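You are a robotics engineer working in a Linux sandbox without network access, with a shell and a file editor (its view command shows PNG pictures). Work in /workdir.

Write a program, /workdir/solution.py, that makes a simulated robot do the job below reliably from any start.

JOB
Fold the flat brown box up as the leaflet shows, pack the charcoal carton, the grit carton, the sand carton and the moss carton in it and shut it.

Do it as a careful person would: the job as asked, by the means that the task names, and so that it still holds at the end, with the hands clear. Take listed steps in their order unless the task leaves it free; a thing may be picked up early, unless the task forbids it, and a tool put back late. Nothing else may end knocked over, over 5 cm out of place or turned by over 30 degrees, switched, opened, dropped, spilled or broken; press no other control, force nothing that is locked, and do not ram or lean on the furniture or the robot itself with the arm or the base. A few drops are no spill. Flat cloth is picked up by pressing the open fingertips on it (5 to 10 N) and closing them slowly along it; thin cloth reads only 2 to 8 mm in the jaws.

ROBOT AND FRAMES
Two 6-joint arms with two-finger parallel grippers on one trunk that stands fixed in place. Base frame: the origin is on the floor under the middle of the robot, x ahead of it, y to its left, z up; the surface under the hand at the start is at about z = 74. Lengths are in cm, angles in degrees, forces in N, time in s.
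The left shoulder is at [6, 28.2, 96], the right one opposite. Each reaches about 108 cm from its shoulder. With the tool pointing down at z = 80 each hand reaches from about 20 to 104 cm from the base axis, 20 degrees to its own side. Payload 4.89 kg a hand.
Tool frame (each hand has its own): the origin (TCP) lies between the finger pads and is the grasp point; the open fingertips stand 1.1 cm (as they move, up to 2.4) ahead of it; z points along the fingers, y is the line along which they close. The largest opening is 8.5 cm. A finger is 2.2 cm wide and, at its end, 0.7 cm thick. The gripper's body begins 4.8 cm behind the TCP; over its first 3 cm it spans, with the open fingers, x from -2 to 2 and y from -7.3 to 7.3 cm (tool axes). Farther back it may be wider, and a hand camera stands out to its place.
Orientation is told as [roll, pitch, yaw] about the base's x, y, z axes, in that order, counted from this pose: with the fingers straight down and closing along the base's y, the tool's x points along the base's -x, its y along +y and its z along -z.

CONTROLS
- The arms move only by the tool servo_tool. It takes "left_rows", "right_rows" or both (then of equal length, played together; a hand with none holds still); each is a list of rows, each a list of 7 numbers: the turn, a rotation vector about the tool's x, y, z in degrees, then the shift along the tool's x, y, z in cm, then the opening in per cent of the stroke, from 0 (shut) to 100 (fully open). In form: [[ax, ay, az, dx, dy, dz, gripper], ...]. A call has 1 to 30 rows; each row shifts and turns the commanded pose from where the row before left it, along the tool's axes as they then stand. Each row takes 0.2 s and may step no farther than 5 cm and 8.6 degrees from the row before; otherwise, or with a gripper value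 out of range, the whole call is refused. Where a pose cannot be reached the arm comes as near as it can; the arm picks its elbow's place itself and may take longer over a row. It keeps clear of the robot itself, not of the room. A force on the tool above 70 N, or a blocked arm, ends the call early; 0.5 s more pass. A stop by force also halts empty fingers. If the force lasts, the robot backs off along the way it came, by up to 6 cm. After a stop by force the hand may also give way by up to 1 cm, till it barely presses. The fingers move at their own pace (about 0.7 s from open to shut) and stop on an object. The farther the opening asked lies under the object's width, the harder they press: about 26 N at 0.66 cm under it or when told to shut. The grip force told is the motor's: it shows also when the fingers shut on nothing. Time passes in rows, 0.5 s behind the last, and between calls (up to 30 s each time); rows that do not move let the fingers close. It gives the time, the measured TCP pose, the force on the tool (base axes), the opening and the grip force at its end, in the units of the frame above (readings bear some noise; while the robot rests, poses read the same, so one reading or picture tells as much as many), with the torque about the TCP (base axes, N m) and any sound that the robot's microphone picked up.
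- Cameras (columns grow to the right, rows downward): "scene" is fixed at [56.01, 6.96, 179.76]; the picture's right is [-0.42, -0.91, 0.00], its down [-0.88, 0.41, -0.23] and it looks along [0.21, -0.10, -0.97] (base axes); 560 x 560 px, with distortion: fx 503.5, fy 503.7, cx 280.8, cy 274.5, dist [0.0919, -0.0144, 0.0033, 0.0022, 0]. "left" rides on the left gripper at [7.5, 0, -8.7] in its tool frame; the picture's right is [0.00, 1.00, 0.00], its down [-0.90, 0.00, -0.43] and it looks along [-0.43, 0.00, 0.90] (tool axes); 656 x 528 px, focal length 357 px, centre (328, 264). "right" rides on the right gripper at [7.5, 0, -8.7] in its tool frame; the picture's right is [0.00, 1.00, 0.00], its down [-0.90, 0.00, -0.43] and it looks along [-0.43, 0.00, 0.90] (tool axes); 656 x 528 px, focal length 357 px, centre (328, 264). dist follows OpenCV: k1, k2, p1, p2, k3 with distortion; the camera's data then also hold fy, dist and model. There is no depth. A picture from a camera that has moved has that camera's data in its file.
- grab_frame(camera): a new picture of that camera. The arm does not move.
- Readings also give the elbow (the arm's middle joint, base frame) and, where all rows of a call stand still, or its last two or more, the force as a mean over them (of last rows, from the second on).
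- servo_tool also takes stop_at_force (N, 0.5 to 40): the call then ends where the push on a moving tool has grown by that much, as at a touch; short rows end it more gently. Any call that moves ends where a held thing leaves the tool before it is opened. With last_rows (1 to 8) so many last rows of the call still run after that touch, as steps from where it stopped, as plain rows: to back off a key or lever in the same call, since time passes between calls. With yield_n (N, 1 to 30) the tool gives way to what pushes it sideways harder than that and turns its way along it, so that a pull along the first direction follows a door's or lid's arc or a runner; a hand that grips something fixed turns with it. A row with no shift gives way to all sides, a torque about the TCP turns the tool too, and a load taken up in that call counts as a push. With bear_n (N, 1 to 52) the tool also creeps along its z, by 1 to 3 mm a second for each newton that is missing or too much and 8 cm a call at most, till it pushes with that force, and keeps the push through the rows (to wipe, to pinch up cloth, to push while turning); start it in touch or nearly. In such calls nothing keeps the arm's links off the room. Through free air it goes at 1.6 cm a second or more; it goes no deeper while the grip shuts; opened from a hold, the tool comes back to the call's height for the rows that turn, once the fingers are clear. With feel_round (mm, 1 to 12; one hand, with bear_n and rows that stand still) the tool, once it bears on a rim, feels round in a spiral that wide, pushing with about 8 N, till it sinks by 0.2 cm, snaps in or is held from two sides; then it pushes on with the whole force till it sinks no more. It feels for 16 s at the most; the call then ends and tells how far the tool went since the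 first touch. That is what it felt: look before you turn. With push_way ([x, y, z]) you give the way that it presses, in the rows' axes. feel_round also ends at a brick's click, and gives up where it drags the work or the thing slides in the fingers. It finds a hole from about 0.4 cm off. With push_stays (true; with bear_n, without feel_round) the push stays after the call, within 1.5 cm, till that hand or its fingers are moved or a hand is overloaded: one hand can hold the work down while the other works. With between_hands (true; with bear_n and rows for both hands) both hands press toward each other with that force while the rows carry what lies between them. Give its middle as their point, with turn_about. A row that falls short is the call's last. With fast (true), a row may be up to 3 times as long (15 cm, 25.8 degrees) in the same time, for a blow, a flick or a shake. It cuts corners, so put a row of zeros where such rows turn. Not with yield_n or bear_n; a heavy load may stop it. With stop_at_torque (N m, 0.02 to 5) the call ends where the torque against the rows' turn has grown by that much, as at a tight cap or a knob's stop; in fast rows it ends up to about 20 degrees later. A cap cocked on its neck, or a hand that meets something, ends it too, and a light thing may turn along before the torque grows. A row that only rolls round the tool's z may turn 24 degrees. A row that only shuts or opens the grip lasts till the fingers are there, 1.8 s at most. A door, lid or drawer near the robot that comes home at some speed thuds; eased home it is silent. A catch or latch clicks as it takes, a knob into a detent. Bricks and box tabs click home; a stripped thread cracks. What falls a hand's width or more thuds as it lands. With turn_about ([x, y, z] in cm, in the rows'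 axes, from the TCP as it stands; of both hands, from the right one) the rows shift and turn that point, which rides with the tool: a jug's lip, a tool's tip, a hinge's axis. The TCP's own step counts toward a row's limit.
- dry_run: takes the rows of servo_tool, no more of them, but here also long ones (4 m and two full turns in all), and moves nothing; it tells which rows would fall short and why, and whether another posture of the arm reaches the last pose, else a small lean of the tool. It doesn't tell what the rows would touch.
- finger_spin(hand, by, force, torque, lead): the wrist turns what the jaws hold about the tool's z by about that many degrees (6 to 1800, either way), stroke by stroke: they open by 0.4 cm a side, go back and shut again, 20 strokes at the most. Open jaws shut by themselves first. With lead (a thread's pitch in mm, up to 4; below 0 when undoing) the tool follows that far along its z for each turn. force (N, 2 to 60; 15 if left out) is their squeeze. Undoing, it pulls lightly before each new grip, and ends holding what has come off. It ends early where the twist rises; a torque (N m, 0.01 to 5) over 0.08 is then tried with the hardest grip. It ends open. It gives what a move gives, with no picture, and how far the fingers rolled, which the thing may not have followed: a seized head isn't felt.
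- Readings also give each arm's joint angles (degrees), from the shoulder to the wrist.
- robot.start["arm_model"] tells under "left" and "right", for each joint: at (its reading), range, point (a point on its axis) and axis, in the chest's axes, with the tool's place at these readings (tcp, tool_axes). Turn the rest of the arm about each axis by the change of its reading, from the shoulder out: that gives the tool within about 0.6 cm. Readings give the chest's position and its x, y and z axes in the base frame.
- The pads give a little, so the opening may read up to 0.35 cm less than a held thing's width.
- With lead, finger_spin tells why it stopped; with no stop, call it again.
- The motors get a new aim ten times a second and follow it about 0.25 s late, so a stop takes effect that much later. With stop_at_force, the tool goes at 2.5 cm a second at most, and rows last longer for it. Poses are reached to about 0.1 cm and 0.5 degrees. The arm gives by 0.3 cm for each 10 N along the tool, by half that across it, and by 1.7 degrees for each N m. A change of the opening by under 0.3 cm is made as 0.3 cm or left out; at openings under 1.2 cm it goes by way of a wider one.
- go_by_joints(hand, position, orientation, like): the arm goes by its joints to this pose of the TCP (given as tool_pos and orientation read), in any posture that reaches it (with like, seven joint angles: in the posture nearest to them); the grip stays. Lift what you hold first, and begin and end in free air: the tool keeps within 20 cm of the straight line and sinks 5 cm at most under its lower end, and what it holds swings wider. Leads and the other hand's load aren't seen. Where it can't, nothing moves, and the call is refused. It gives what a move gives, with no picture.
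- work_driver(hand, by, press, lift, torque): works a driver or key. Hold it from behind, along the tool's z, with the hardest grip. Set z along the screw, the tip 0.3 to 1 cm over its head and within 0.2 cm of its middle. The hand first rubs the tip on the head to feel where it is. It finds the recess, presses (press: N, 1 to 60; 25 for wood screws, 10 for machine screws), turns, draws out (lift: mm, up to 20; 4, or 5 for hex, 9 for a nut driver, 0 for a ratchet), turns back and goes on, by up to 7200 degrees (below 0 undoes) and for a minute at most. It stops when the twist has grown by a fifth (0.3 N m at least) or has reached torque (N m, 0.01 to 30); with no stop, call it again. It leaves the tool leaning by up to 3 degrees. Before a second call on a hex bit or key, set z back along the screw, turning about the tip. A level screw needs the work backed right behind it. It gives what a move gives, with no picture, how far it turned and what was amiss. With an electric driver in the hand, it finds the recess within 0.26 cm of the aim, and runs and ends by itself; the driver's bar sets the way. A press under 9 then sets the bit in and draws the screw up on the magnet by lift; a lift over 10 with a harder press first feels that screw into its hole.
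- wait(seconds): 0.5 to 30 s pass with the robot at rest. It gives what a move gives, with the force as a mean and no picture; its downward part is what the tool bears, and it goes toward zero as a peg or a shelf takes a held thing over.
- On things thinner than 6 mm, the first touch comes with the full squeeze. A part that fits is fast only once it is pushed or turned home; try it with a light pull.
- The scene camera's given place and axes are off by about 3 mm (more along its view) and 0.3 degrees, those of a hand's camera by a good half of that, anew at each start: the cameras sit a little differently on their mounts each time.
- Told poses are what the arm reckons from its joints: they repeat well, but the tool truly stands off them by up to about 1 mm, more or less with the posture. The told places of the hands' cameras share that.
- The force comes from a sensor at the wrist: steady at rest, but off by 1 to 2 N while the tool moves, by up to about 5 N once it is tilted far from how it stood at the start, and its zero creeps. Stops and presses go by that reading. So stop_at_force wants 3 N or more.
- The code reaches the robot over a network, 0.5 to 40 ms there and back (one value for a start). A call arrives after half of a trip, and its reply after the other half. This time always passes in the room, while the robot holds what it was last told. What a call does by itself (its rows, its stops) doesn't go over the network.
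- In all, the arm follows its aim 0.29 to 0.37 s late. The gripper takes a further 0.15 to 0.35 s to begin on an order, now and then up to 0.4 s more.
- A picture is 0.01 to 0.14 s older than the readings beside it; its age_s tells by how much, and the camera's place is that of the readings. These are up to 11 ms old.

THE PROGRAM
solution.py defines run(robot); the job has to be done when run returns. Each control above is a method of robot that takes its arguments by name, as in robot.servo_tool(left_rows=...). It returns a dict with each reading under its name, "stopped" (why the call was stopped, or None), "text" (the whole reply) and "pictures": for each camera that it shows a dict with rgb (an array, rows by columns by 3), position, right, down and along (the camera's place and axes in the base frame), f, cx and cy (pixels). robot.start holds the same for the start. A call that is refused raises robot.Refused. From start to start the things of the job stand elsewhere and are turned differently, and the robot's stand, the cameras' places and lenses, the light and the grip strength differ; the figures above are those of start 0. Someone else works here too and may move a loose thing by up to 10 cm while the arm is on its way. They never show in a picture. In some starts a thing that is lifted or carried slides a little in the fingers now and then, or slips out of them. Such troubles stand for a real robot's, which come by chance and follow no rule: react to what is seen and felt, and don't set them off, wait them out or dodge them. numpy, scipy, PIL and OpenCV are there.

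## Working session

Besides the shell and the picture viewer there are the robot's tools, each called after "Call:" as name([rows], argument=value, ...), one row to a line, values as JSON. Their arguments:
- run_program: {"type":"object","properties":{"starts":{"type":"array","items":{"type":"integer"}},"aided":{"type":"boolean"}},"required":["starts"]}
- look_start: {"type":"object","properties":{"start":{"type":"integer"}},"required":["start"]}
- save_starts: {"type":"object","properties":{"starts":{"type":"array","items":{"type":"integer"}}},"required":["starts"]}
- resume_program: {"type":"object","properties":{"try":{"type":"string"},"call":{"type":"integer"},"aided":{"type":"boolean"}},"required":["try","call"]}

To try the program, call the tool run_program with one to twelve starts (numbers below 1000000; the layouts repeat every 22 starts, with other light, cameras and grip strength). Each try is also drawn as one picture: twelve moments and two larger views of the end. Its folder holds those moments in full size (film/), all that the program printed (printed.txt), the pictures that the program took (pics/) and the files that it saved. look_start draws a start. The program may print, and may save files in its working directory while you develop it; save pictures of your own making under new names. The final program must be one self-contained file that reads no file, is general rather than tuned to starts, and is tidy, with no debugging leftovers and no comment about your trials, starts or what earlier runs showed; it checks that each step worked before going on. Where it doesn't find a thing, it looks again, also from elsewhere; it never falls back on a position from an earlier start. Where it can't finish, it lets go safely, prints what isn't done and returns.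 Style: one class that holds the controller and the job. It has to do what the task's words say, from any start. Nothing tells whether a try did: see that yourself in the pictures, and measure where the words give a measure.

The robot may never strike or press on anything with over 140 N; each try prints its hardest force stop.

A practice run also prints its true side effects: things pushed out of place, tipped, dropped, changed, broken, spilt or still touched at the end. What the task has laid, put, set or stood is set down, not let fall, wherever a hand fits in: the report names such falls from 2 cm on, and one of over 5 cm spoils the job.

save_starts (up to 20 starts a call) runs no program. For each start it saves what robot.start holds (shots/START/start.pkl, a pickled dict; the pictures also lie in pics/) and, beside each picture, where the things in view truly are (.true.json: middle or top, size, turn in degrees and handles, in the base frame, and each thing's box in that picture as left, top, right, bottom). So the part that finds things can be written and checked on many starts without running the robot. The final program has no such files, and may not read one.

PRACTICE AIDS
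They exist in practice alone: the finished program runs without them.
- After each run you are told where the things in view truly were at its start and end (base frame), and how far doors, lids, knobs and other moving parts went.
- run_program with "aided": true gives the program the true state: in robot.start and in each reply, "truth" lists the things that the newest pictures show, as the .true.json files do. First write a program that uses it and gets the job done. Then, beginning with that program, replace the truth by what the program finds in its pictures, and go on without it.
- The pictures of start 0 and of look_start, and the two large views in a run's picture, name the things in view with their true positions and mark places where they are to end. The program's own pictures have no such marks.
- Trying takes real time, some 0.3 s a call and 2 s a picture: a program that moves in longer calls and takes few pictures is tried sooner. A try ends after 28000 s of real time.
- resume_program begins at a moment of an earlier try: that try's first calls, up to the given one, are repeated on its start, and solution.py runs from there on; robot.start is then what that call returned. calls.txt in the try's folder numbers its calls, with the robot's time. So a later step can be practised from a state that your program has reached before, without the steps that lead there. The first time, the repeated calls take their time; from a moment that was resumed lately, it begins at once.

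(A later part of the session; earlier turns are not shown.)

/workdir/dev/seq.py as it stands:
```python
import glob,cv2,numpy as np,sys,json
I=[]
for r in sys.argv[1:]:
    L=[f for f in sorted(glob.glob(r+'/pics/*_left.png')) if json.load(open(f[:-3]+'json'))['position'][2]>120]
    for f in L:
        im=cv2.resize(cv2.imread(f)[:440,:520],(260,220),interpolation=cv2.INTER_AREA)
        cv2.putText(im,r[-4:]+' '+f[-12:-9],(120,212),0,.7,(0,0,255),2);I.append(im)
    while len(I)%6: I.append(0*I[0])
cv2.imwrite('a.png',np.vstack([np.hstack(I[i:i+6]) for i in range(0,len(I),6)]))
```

View /workdir/dev/a.png

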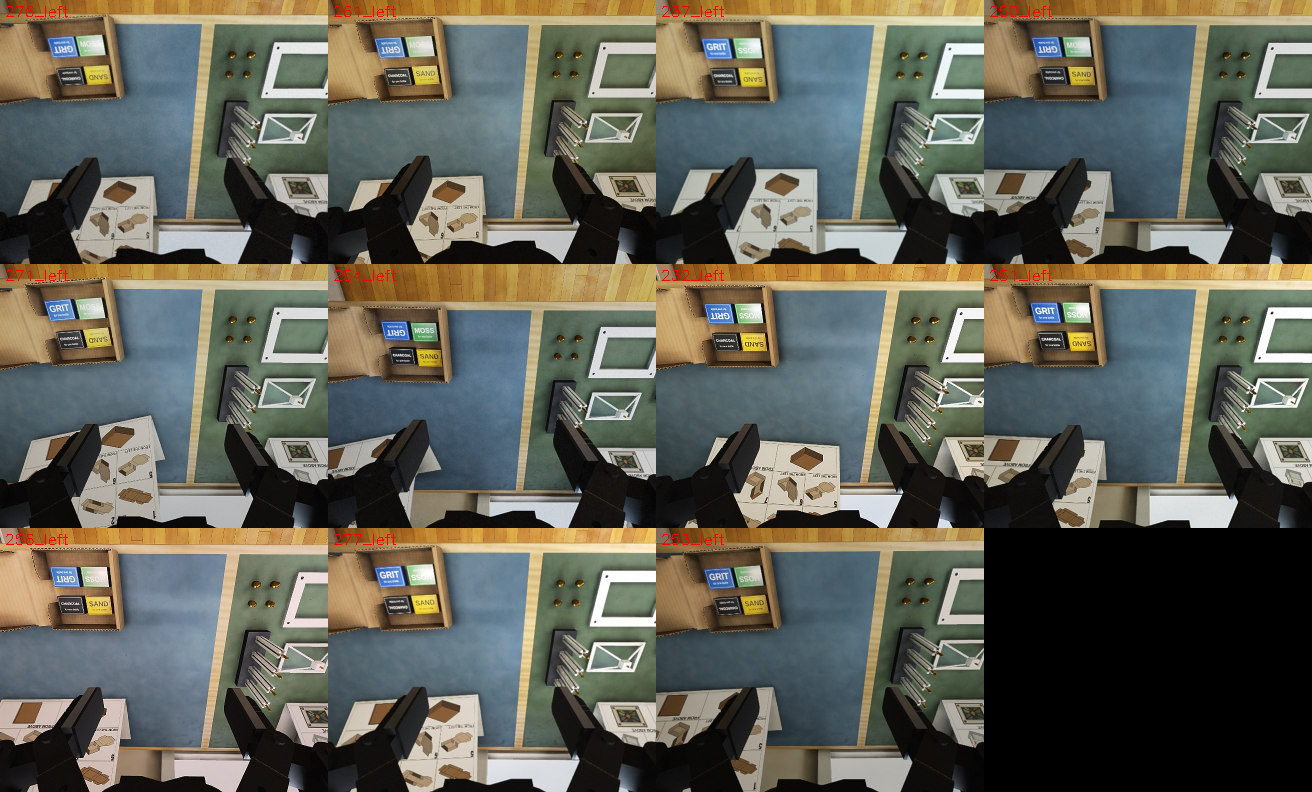

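View /workdir/dev/b.png

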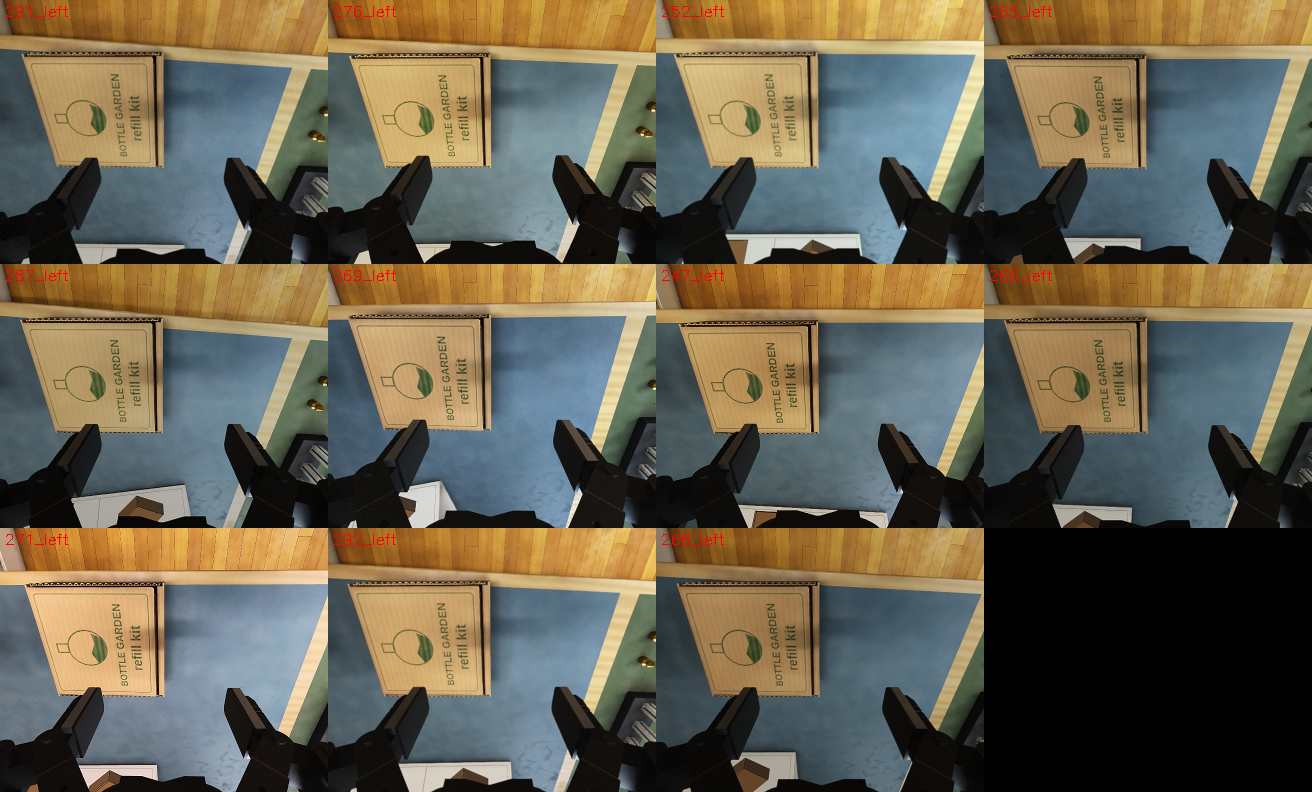

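```bash
cd /workdir/dev; python3 seq.py ../runs/122_start3300 ../runs/122_start3301 ../runs/122_start3303; cp a.png c.png; python3 seq.py ../runs/122_start3306 ../runs/122_start3307 ../runs/123_start3315; grep -n "def " ../solution.py | sed -n 1,200p | grep -n -i -E "carry|pick|pack|set_down|move_carton|grasp|take"
```

```text
64:685:    def grasp_position(self, place, axes, span):
65:692:    def can_work(self, grasp, place, twist=0):
66:706:    def grasps(self, name, caught=False):
67:725:    def fingertip_grasp(self, name):
69:736:    def pick(self, name, hand, axes, span):
70:753:    def set_down(self, hand, height):
72:767:    def carry(self, name, hand, span, goal):
76:819:    def shift_carton(self, name, grasp, goal, caught=False):
77:836:    def free_spot(self, name, grasp, keep_clear):
80:886:    def plan_packing(self, name):
81:896:    def unpacked(self):
82:902:    def pack(self):
```

View /workdir/dev/c.png

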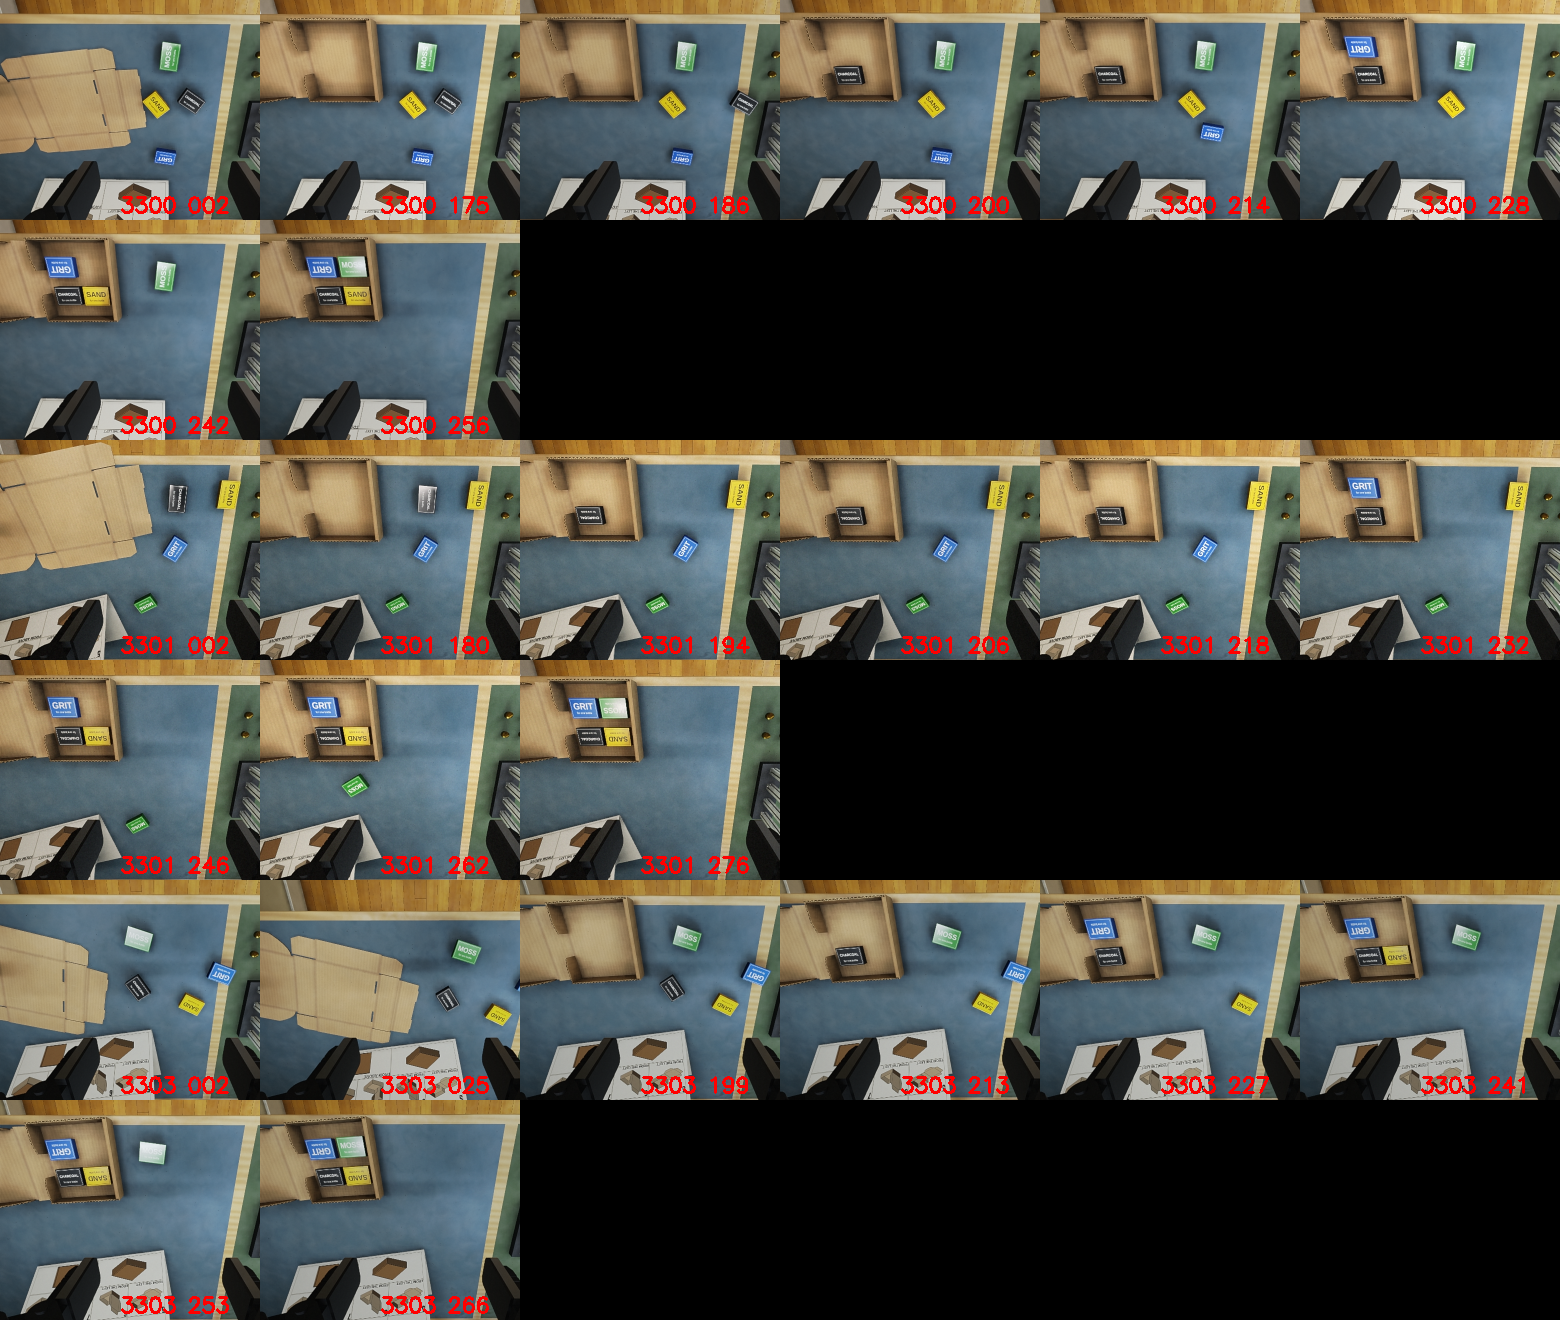

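View /workdir/dev/a.png

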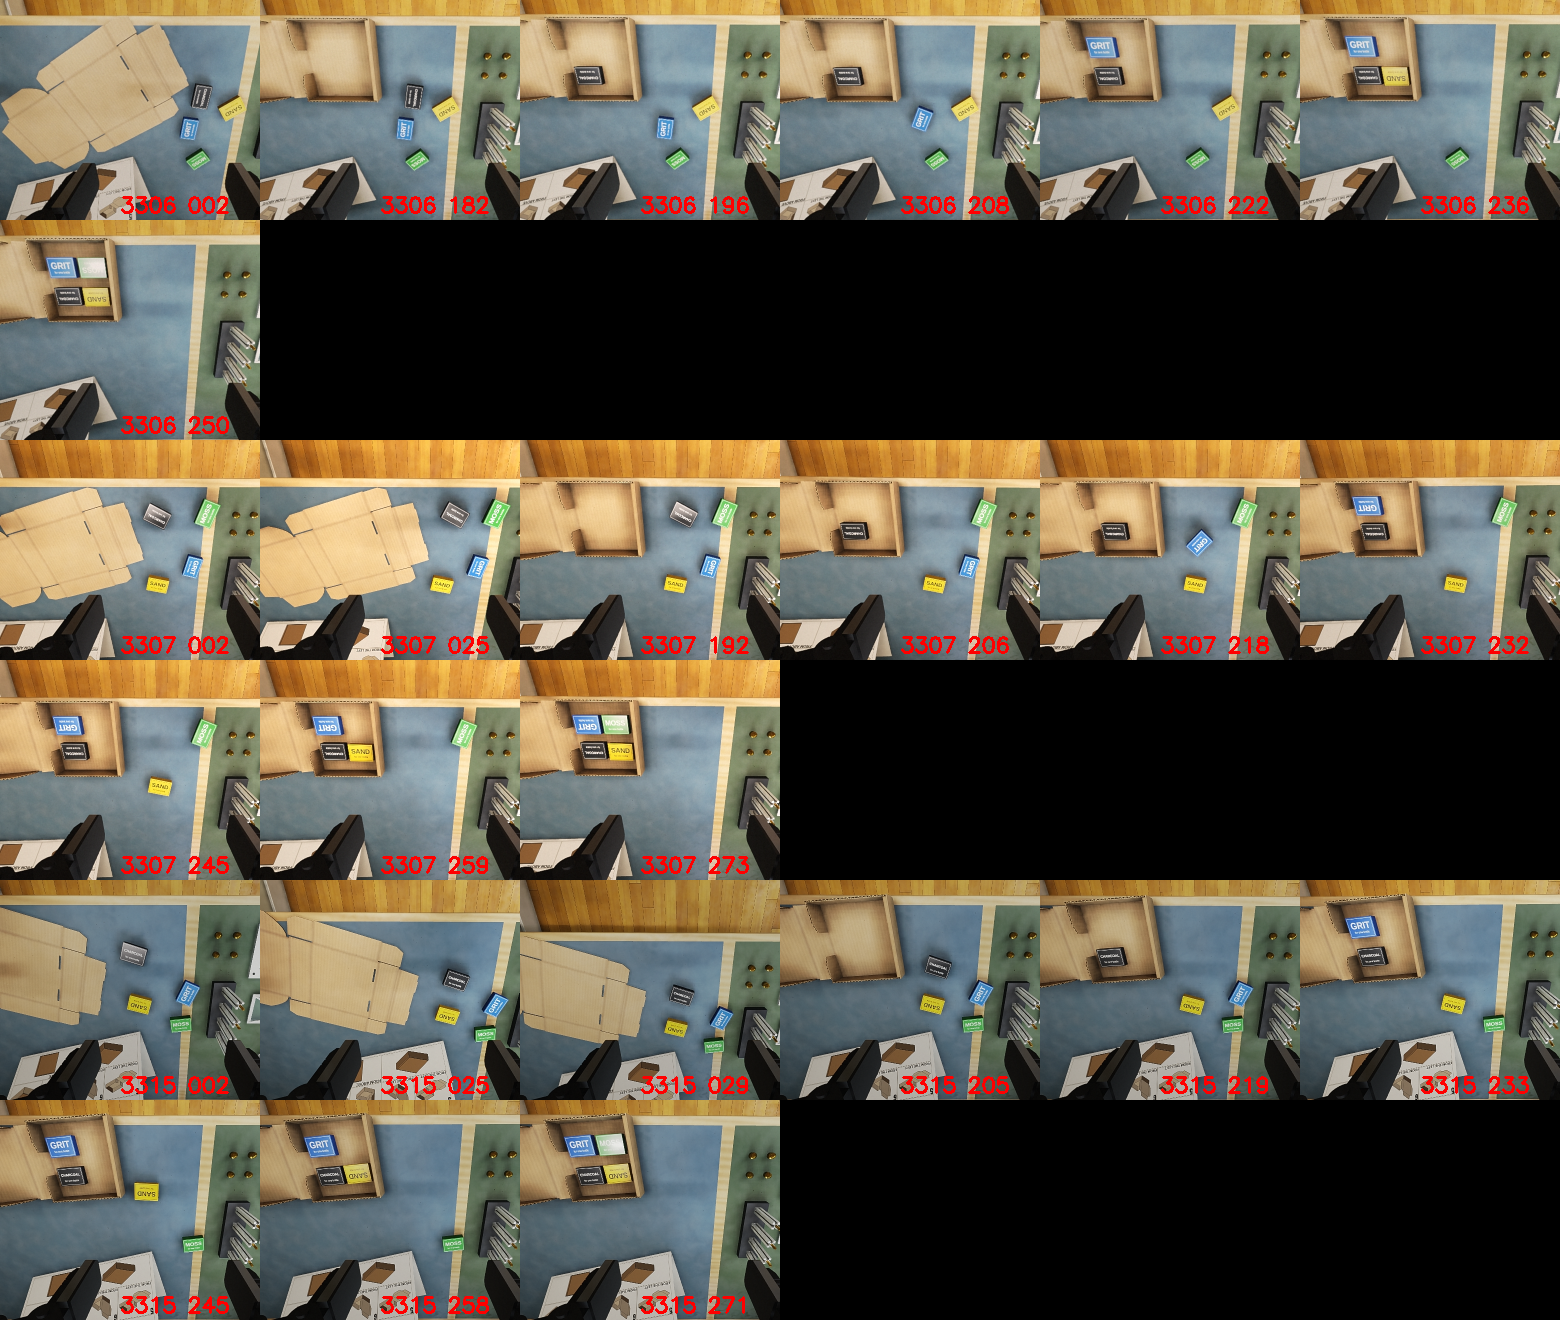

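```bash
cd /workdir; sed -n 736,835p solution.py; sed -n 28,62p runs/123_start3311/calls.txt; ls runs/123_start3311/pics | sed -n 30,70p | tr '\n' ' '; python3 -m py_compile solution.py && echo ok; cmp dev/final_v5.py solution.py && echo same; grep -n -E "open\(|imread|imwrite|truth|pickle|np\.load|np\.save" solution.py
```

```text
    def pick(self, name, hand, axes, span):
        """Check from close by that a carton is still there, and grip it. Tells whether it is held."""
        place, opening = self.cartons[name], span + 1.8
        hover = self.within_reach(hand, self.grasp_position(place, axes, span) - 10 * axes[:, 2], axes)
        self.go(hand, self.over(hand, (hover, axes, opening), 18) + STAY)
        seen = self.fit_carton(self.look(hand)[0], place)
        if seen is None or apart(seen[0], place) > 1.5:
            return False
        self.cartons[name] = seen[0]
        axes = turn(UP, seen[0][2] - place[2]) @ axes
        position = self.grasp_position(seen[0], axes, span)
        self.go(hand, [(position + (5.5 if self.in_box(place) else 2.5) * UP, axes, None)])
        if not self.move(**{hand: [(position, None, None)]}, step=0.5, stop_at_force=7):
            return False
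        self.move(**{hand: [(None, None, span - 1.0)] + STAY})
        return abs(self.width(hand) - span + 0.1) < 0.4

    def set_down(self, hand, height):
        """Lower a held carton till it touches something. Tells whether the tool came down to that height."""
        self.move(**{hand: [(vec(*self.aim[hand][0][:2], height - 0.15), None, None)]}, step=0.5, stop_at_force=4)
        return self.pose(hand)[0][2] < height + 1.3

    def still_held(self, name, hand, width, axes):
        """Whether a carton that was gripped so is still in the fingers. If not, notes where it slipped out."""
        if self.width(hand) > width - 0.6:
            return True
        position, now = self.pose(hand)
        yaw = self.cartons[name][2] + heading(now) - heading(axes)
        self.cartons[name], self.stray = vec(*position[:2], yaw), name
        return False

    def carry(self, name, hand, span, goal):
        """Take a held carton to a goal, no higher than it has to be; if it cannot be set down there, bring it back."""
        place, (start, axes) = self.cartons[name], self.aim[hand]
        twist = goal[2] - place[2]
        gate = end = self.grasp_position(goal, turn(UP, twist) @ axes, span)
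        if self.in_box(goal) and not self.in_box(place):
            gate = end + (vec(0, 11) if hand == "left" else vec(8, 0))
        track = np.vstack([np.linspace(start, gate, int(max(apart(start, gate) / 3, abs(twist) / 8)) + 2),
                           np.linspace(gate, end, 5)[1:]])
        twists = np.minimum(np.arange(len(track)) / (len(track) - 5), 1) * twist
        rises = np.interp(abs(self.to_box(track)[:, :2]).max(1), (14.5, 16), (7, 3.2))
        way = [(self.within_reach(hand, p + rise * UP, turn(UP, by) @ axes), turn(UP, by) @ axes, None)
               for p, rise, by in zip(track, rises, twists)]
        down = self.move(**{hand: way}) and self.set_down(hand, end[2])
        if self.still_held(name, hand, span, axes) and not down:
            self.go(hand, self.over(hand, (start + 3 * UP, axes, None), 7.5))
            self.set_down(hand, start[2])

    def drag(self, hand, axes, place, goal):
        """Slide a carton part of the way to a goal, with the shut fingertips pressed on its top."""
        start = self.grasp_position(place, axes, 0)
        end = start + vec(*(goal - place)[:2]) * min(1, 5 / apart(goal, place))
        self.go(hand, self.over(hand, (start + 0.5 * UP, axes, 0.0), 18) + STAY)
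        self.bear(hand, STAY * 4 + [(end, None, None)], 10)
        self.lift_off(hand)

    def lay_flat(self, name, hand, axes, span, goal):
        """Take a caught carton by its upper part and set it down so tilted that it cannot stay on edge."""
        place = self.cartons[name]
        start = self.grasp_position(place, axes, span) + 1.8 * UP
        self.go(hand, self.over(hand, (self.within_reach(hand, start + 5.5 * UP, axes), axes, span + 2.3), 18))
        self.move(**{hand: [(start, None, None)]}, step=0.5, stop_at_force=7)
        self.move(**{hand: [(None, None, 1.0)] + STAY})
        width, yaw = self.width(hand), heading(axes) + goal[2] - place[2]
        if width < CARTON[2] - 0.4:
            return
        way = yaw + 90 * (width < CARTON[2] + 1)
        tilted = max((tool(yaw, lean, (cos(way), sin(way))) for lean in (34, -34)),
                     key=lambda tilt: min(2, self.spare_reach(hand, self.grasp_position(goal, tilt, span), tilt))
                     + self.can_work((hand, tilt, span), goal))
        end = self.grasp_position(goal, tilted, span)
        self.move(3, **{hand: self.over(hand, (end + 3 * UP, tilted, None), 9)})
        if self.still_held(name, hand, width, axes):
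            self.set_down(hand, end[2])
            self.cartons[name] = goal

    def let_go(self, hand):
        """Open the fingers a little and lift them away."""
        self.move(**{hand: [(None, None, min(STROKE, max(self.opening[hand], self.width(hand) + 1.1)))] + STAY})
        position, axes = self.aim[hand]
        self.go(hand, [(position + 3 * UP, None, None), (self.within_reach(hand, position + 7 * UP, axes), None, None)])

    def shift_carton(self, name, grasp, goal, caught=False):
        """Try once to move a carton. The next look tells where it ended."""
        hand, axes, span = grasp
        lookout = self.aim["right"]
        if hand == "right":
            self.go("left", [(self.aim["left"][0] + vec(0, 14), None, None)])
        if not span:
            self.drag(hand, axes, self.cartons[name], goal)
        elif caught:
            self.lay_flat(name, hand, axes, span, goal)
        elif self.pick(name, hand, axes, span):
            self.stray = None
            self.carry(name, hand, span, goal)
        self.let_go(hand)
        if hand == "right":
            self.go(hand, self.over(hand, (*lookout, None), 14))

28 52.4 s servo_tool
29 52.4 s grab_frame
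30 52.5 s grab_frame
31 52.6 s grab_frame
32 57.5 s servo_tool
33 63.8 s servo_tool
34 63.8 s grab_frame
35 63.9 s grab_frame
36 64.0 s grab_frame
37 66.1 s servo_tool
38 68.8 s servo_tool
39 69.6 s servo_tool
40 71.3 s servo_tool
41 71.3 s grab_frame
42 71.4 s grab_frame
43 75.2 s servo_tool
44 76.5 s servo_tool
45 77.7 s servo_tool
46 80.0 s servo_tool
47 81.4 s servo_tool
48 82.9 s servo_tool
49 85.2 s servo_tool
50 87.0 s servo_tool
51 90.7 s servo_tool
52 90.7 s grab_frame
53 90.8 s grab_frame
54 90.8 s grab_frame
55 95.8 s servo_tool
56 99.9 s servo_tool
57 100.7 s servo_tool
58 102.4 s servo_tool
59 102.4 s grab_frame
60 102.5 s grab_frame
61 106.3 s servo_tool
62 107.6 s servo_tool
020_left.png 021_right.json 021_right.png 024_left.json 024_left.png 035_left.json 035_left.png 036_right.json 036_right.png 037_scene.json 037_scene.png 041_left.json 041_left.png 042_right.json 042_right.png 043_scene.json 043_scene.png 049_right.json 049_right.png 050_scene.json 050_scene.png 063_left.json 063_left.png 064_right.json 064_right.png 065_scene.json 065_scene.png 071_right.json 071_right.png 072_scene.json 072_scene.png 096_right.json 096_right.png 107_right.json 107_right.png 114_left.json 114_left.png 115_scene.json 115_scene.png 125_left.json 125_left.png ok
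same
```

```bash
cd /workdir; cmp dev/final_v5.py solution.py && echo same; python3 -m py_compile solution.py && echo compiles; for d in runs/12[23]_*; do tail -1 $d/printed.txt; done | sort | uniq -c
```

```text
same
compiles
     22 The box is folded, packed and shut.
```

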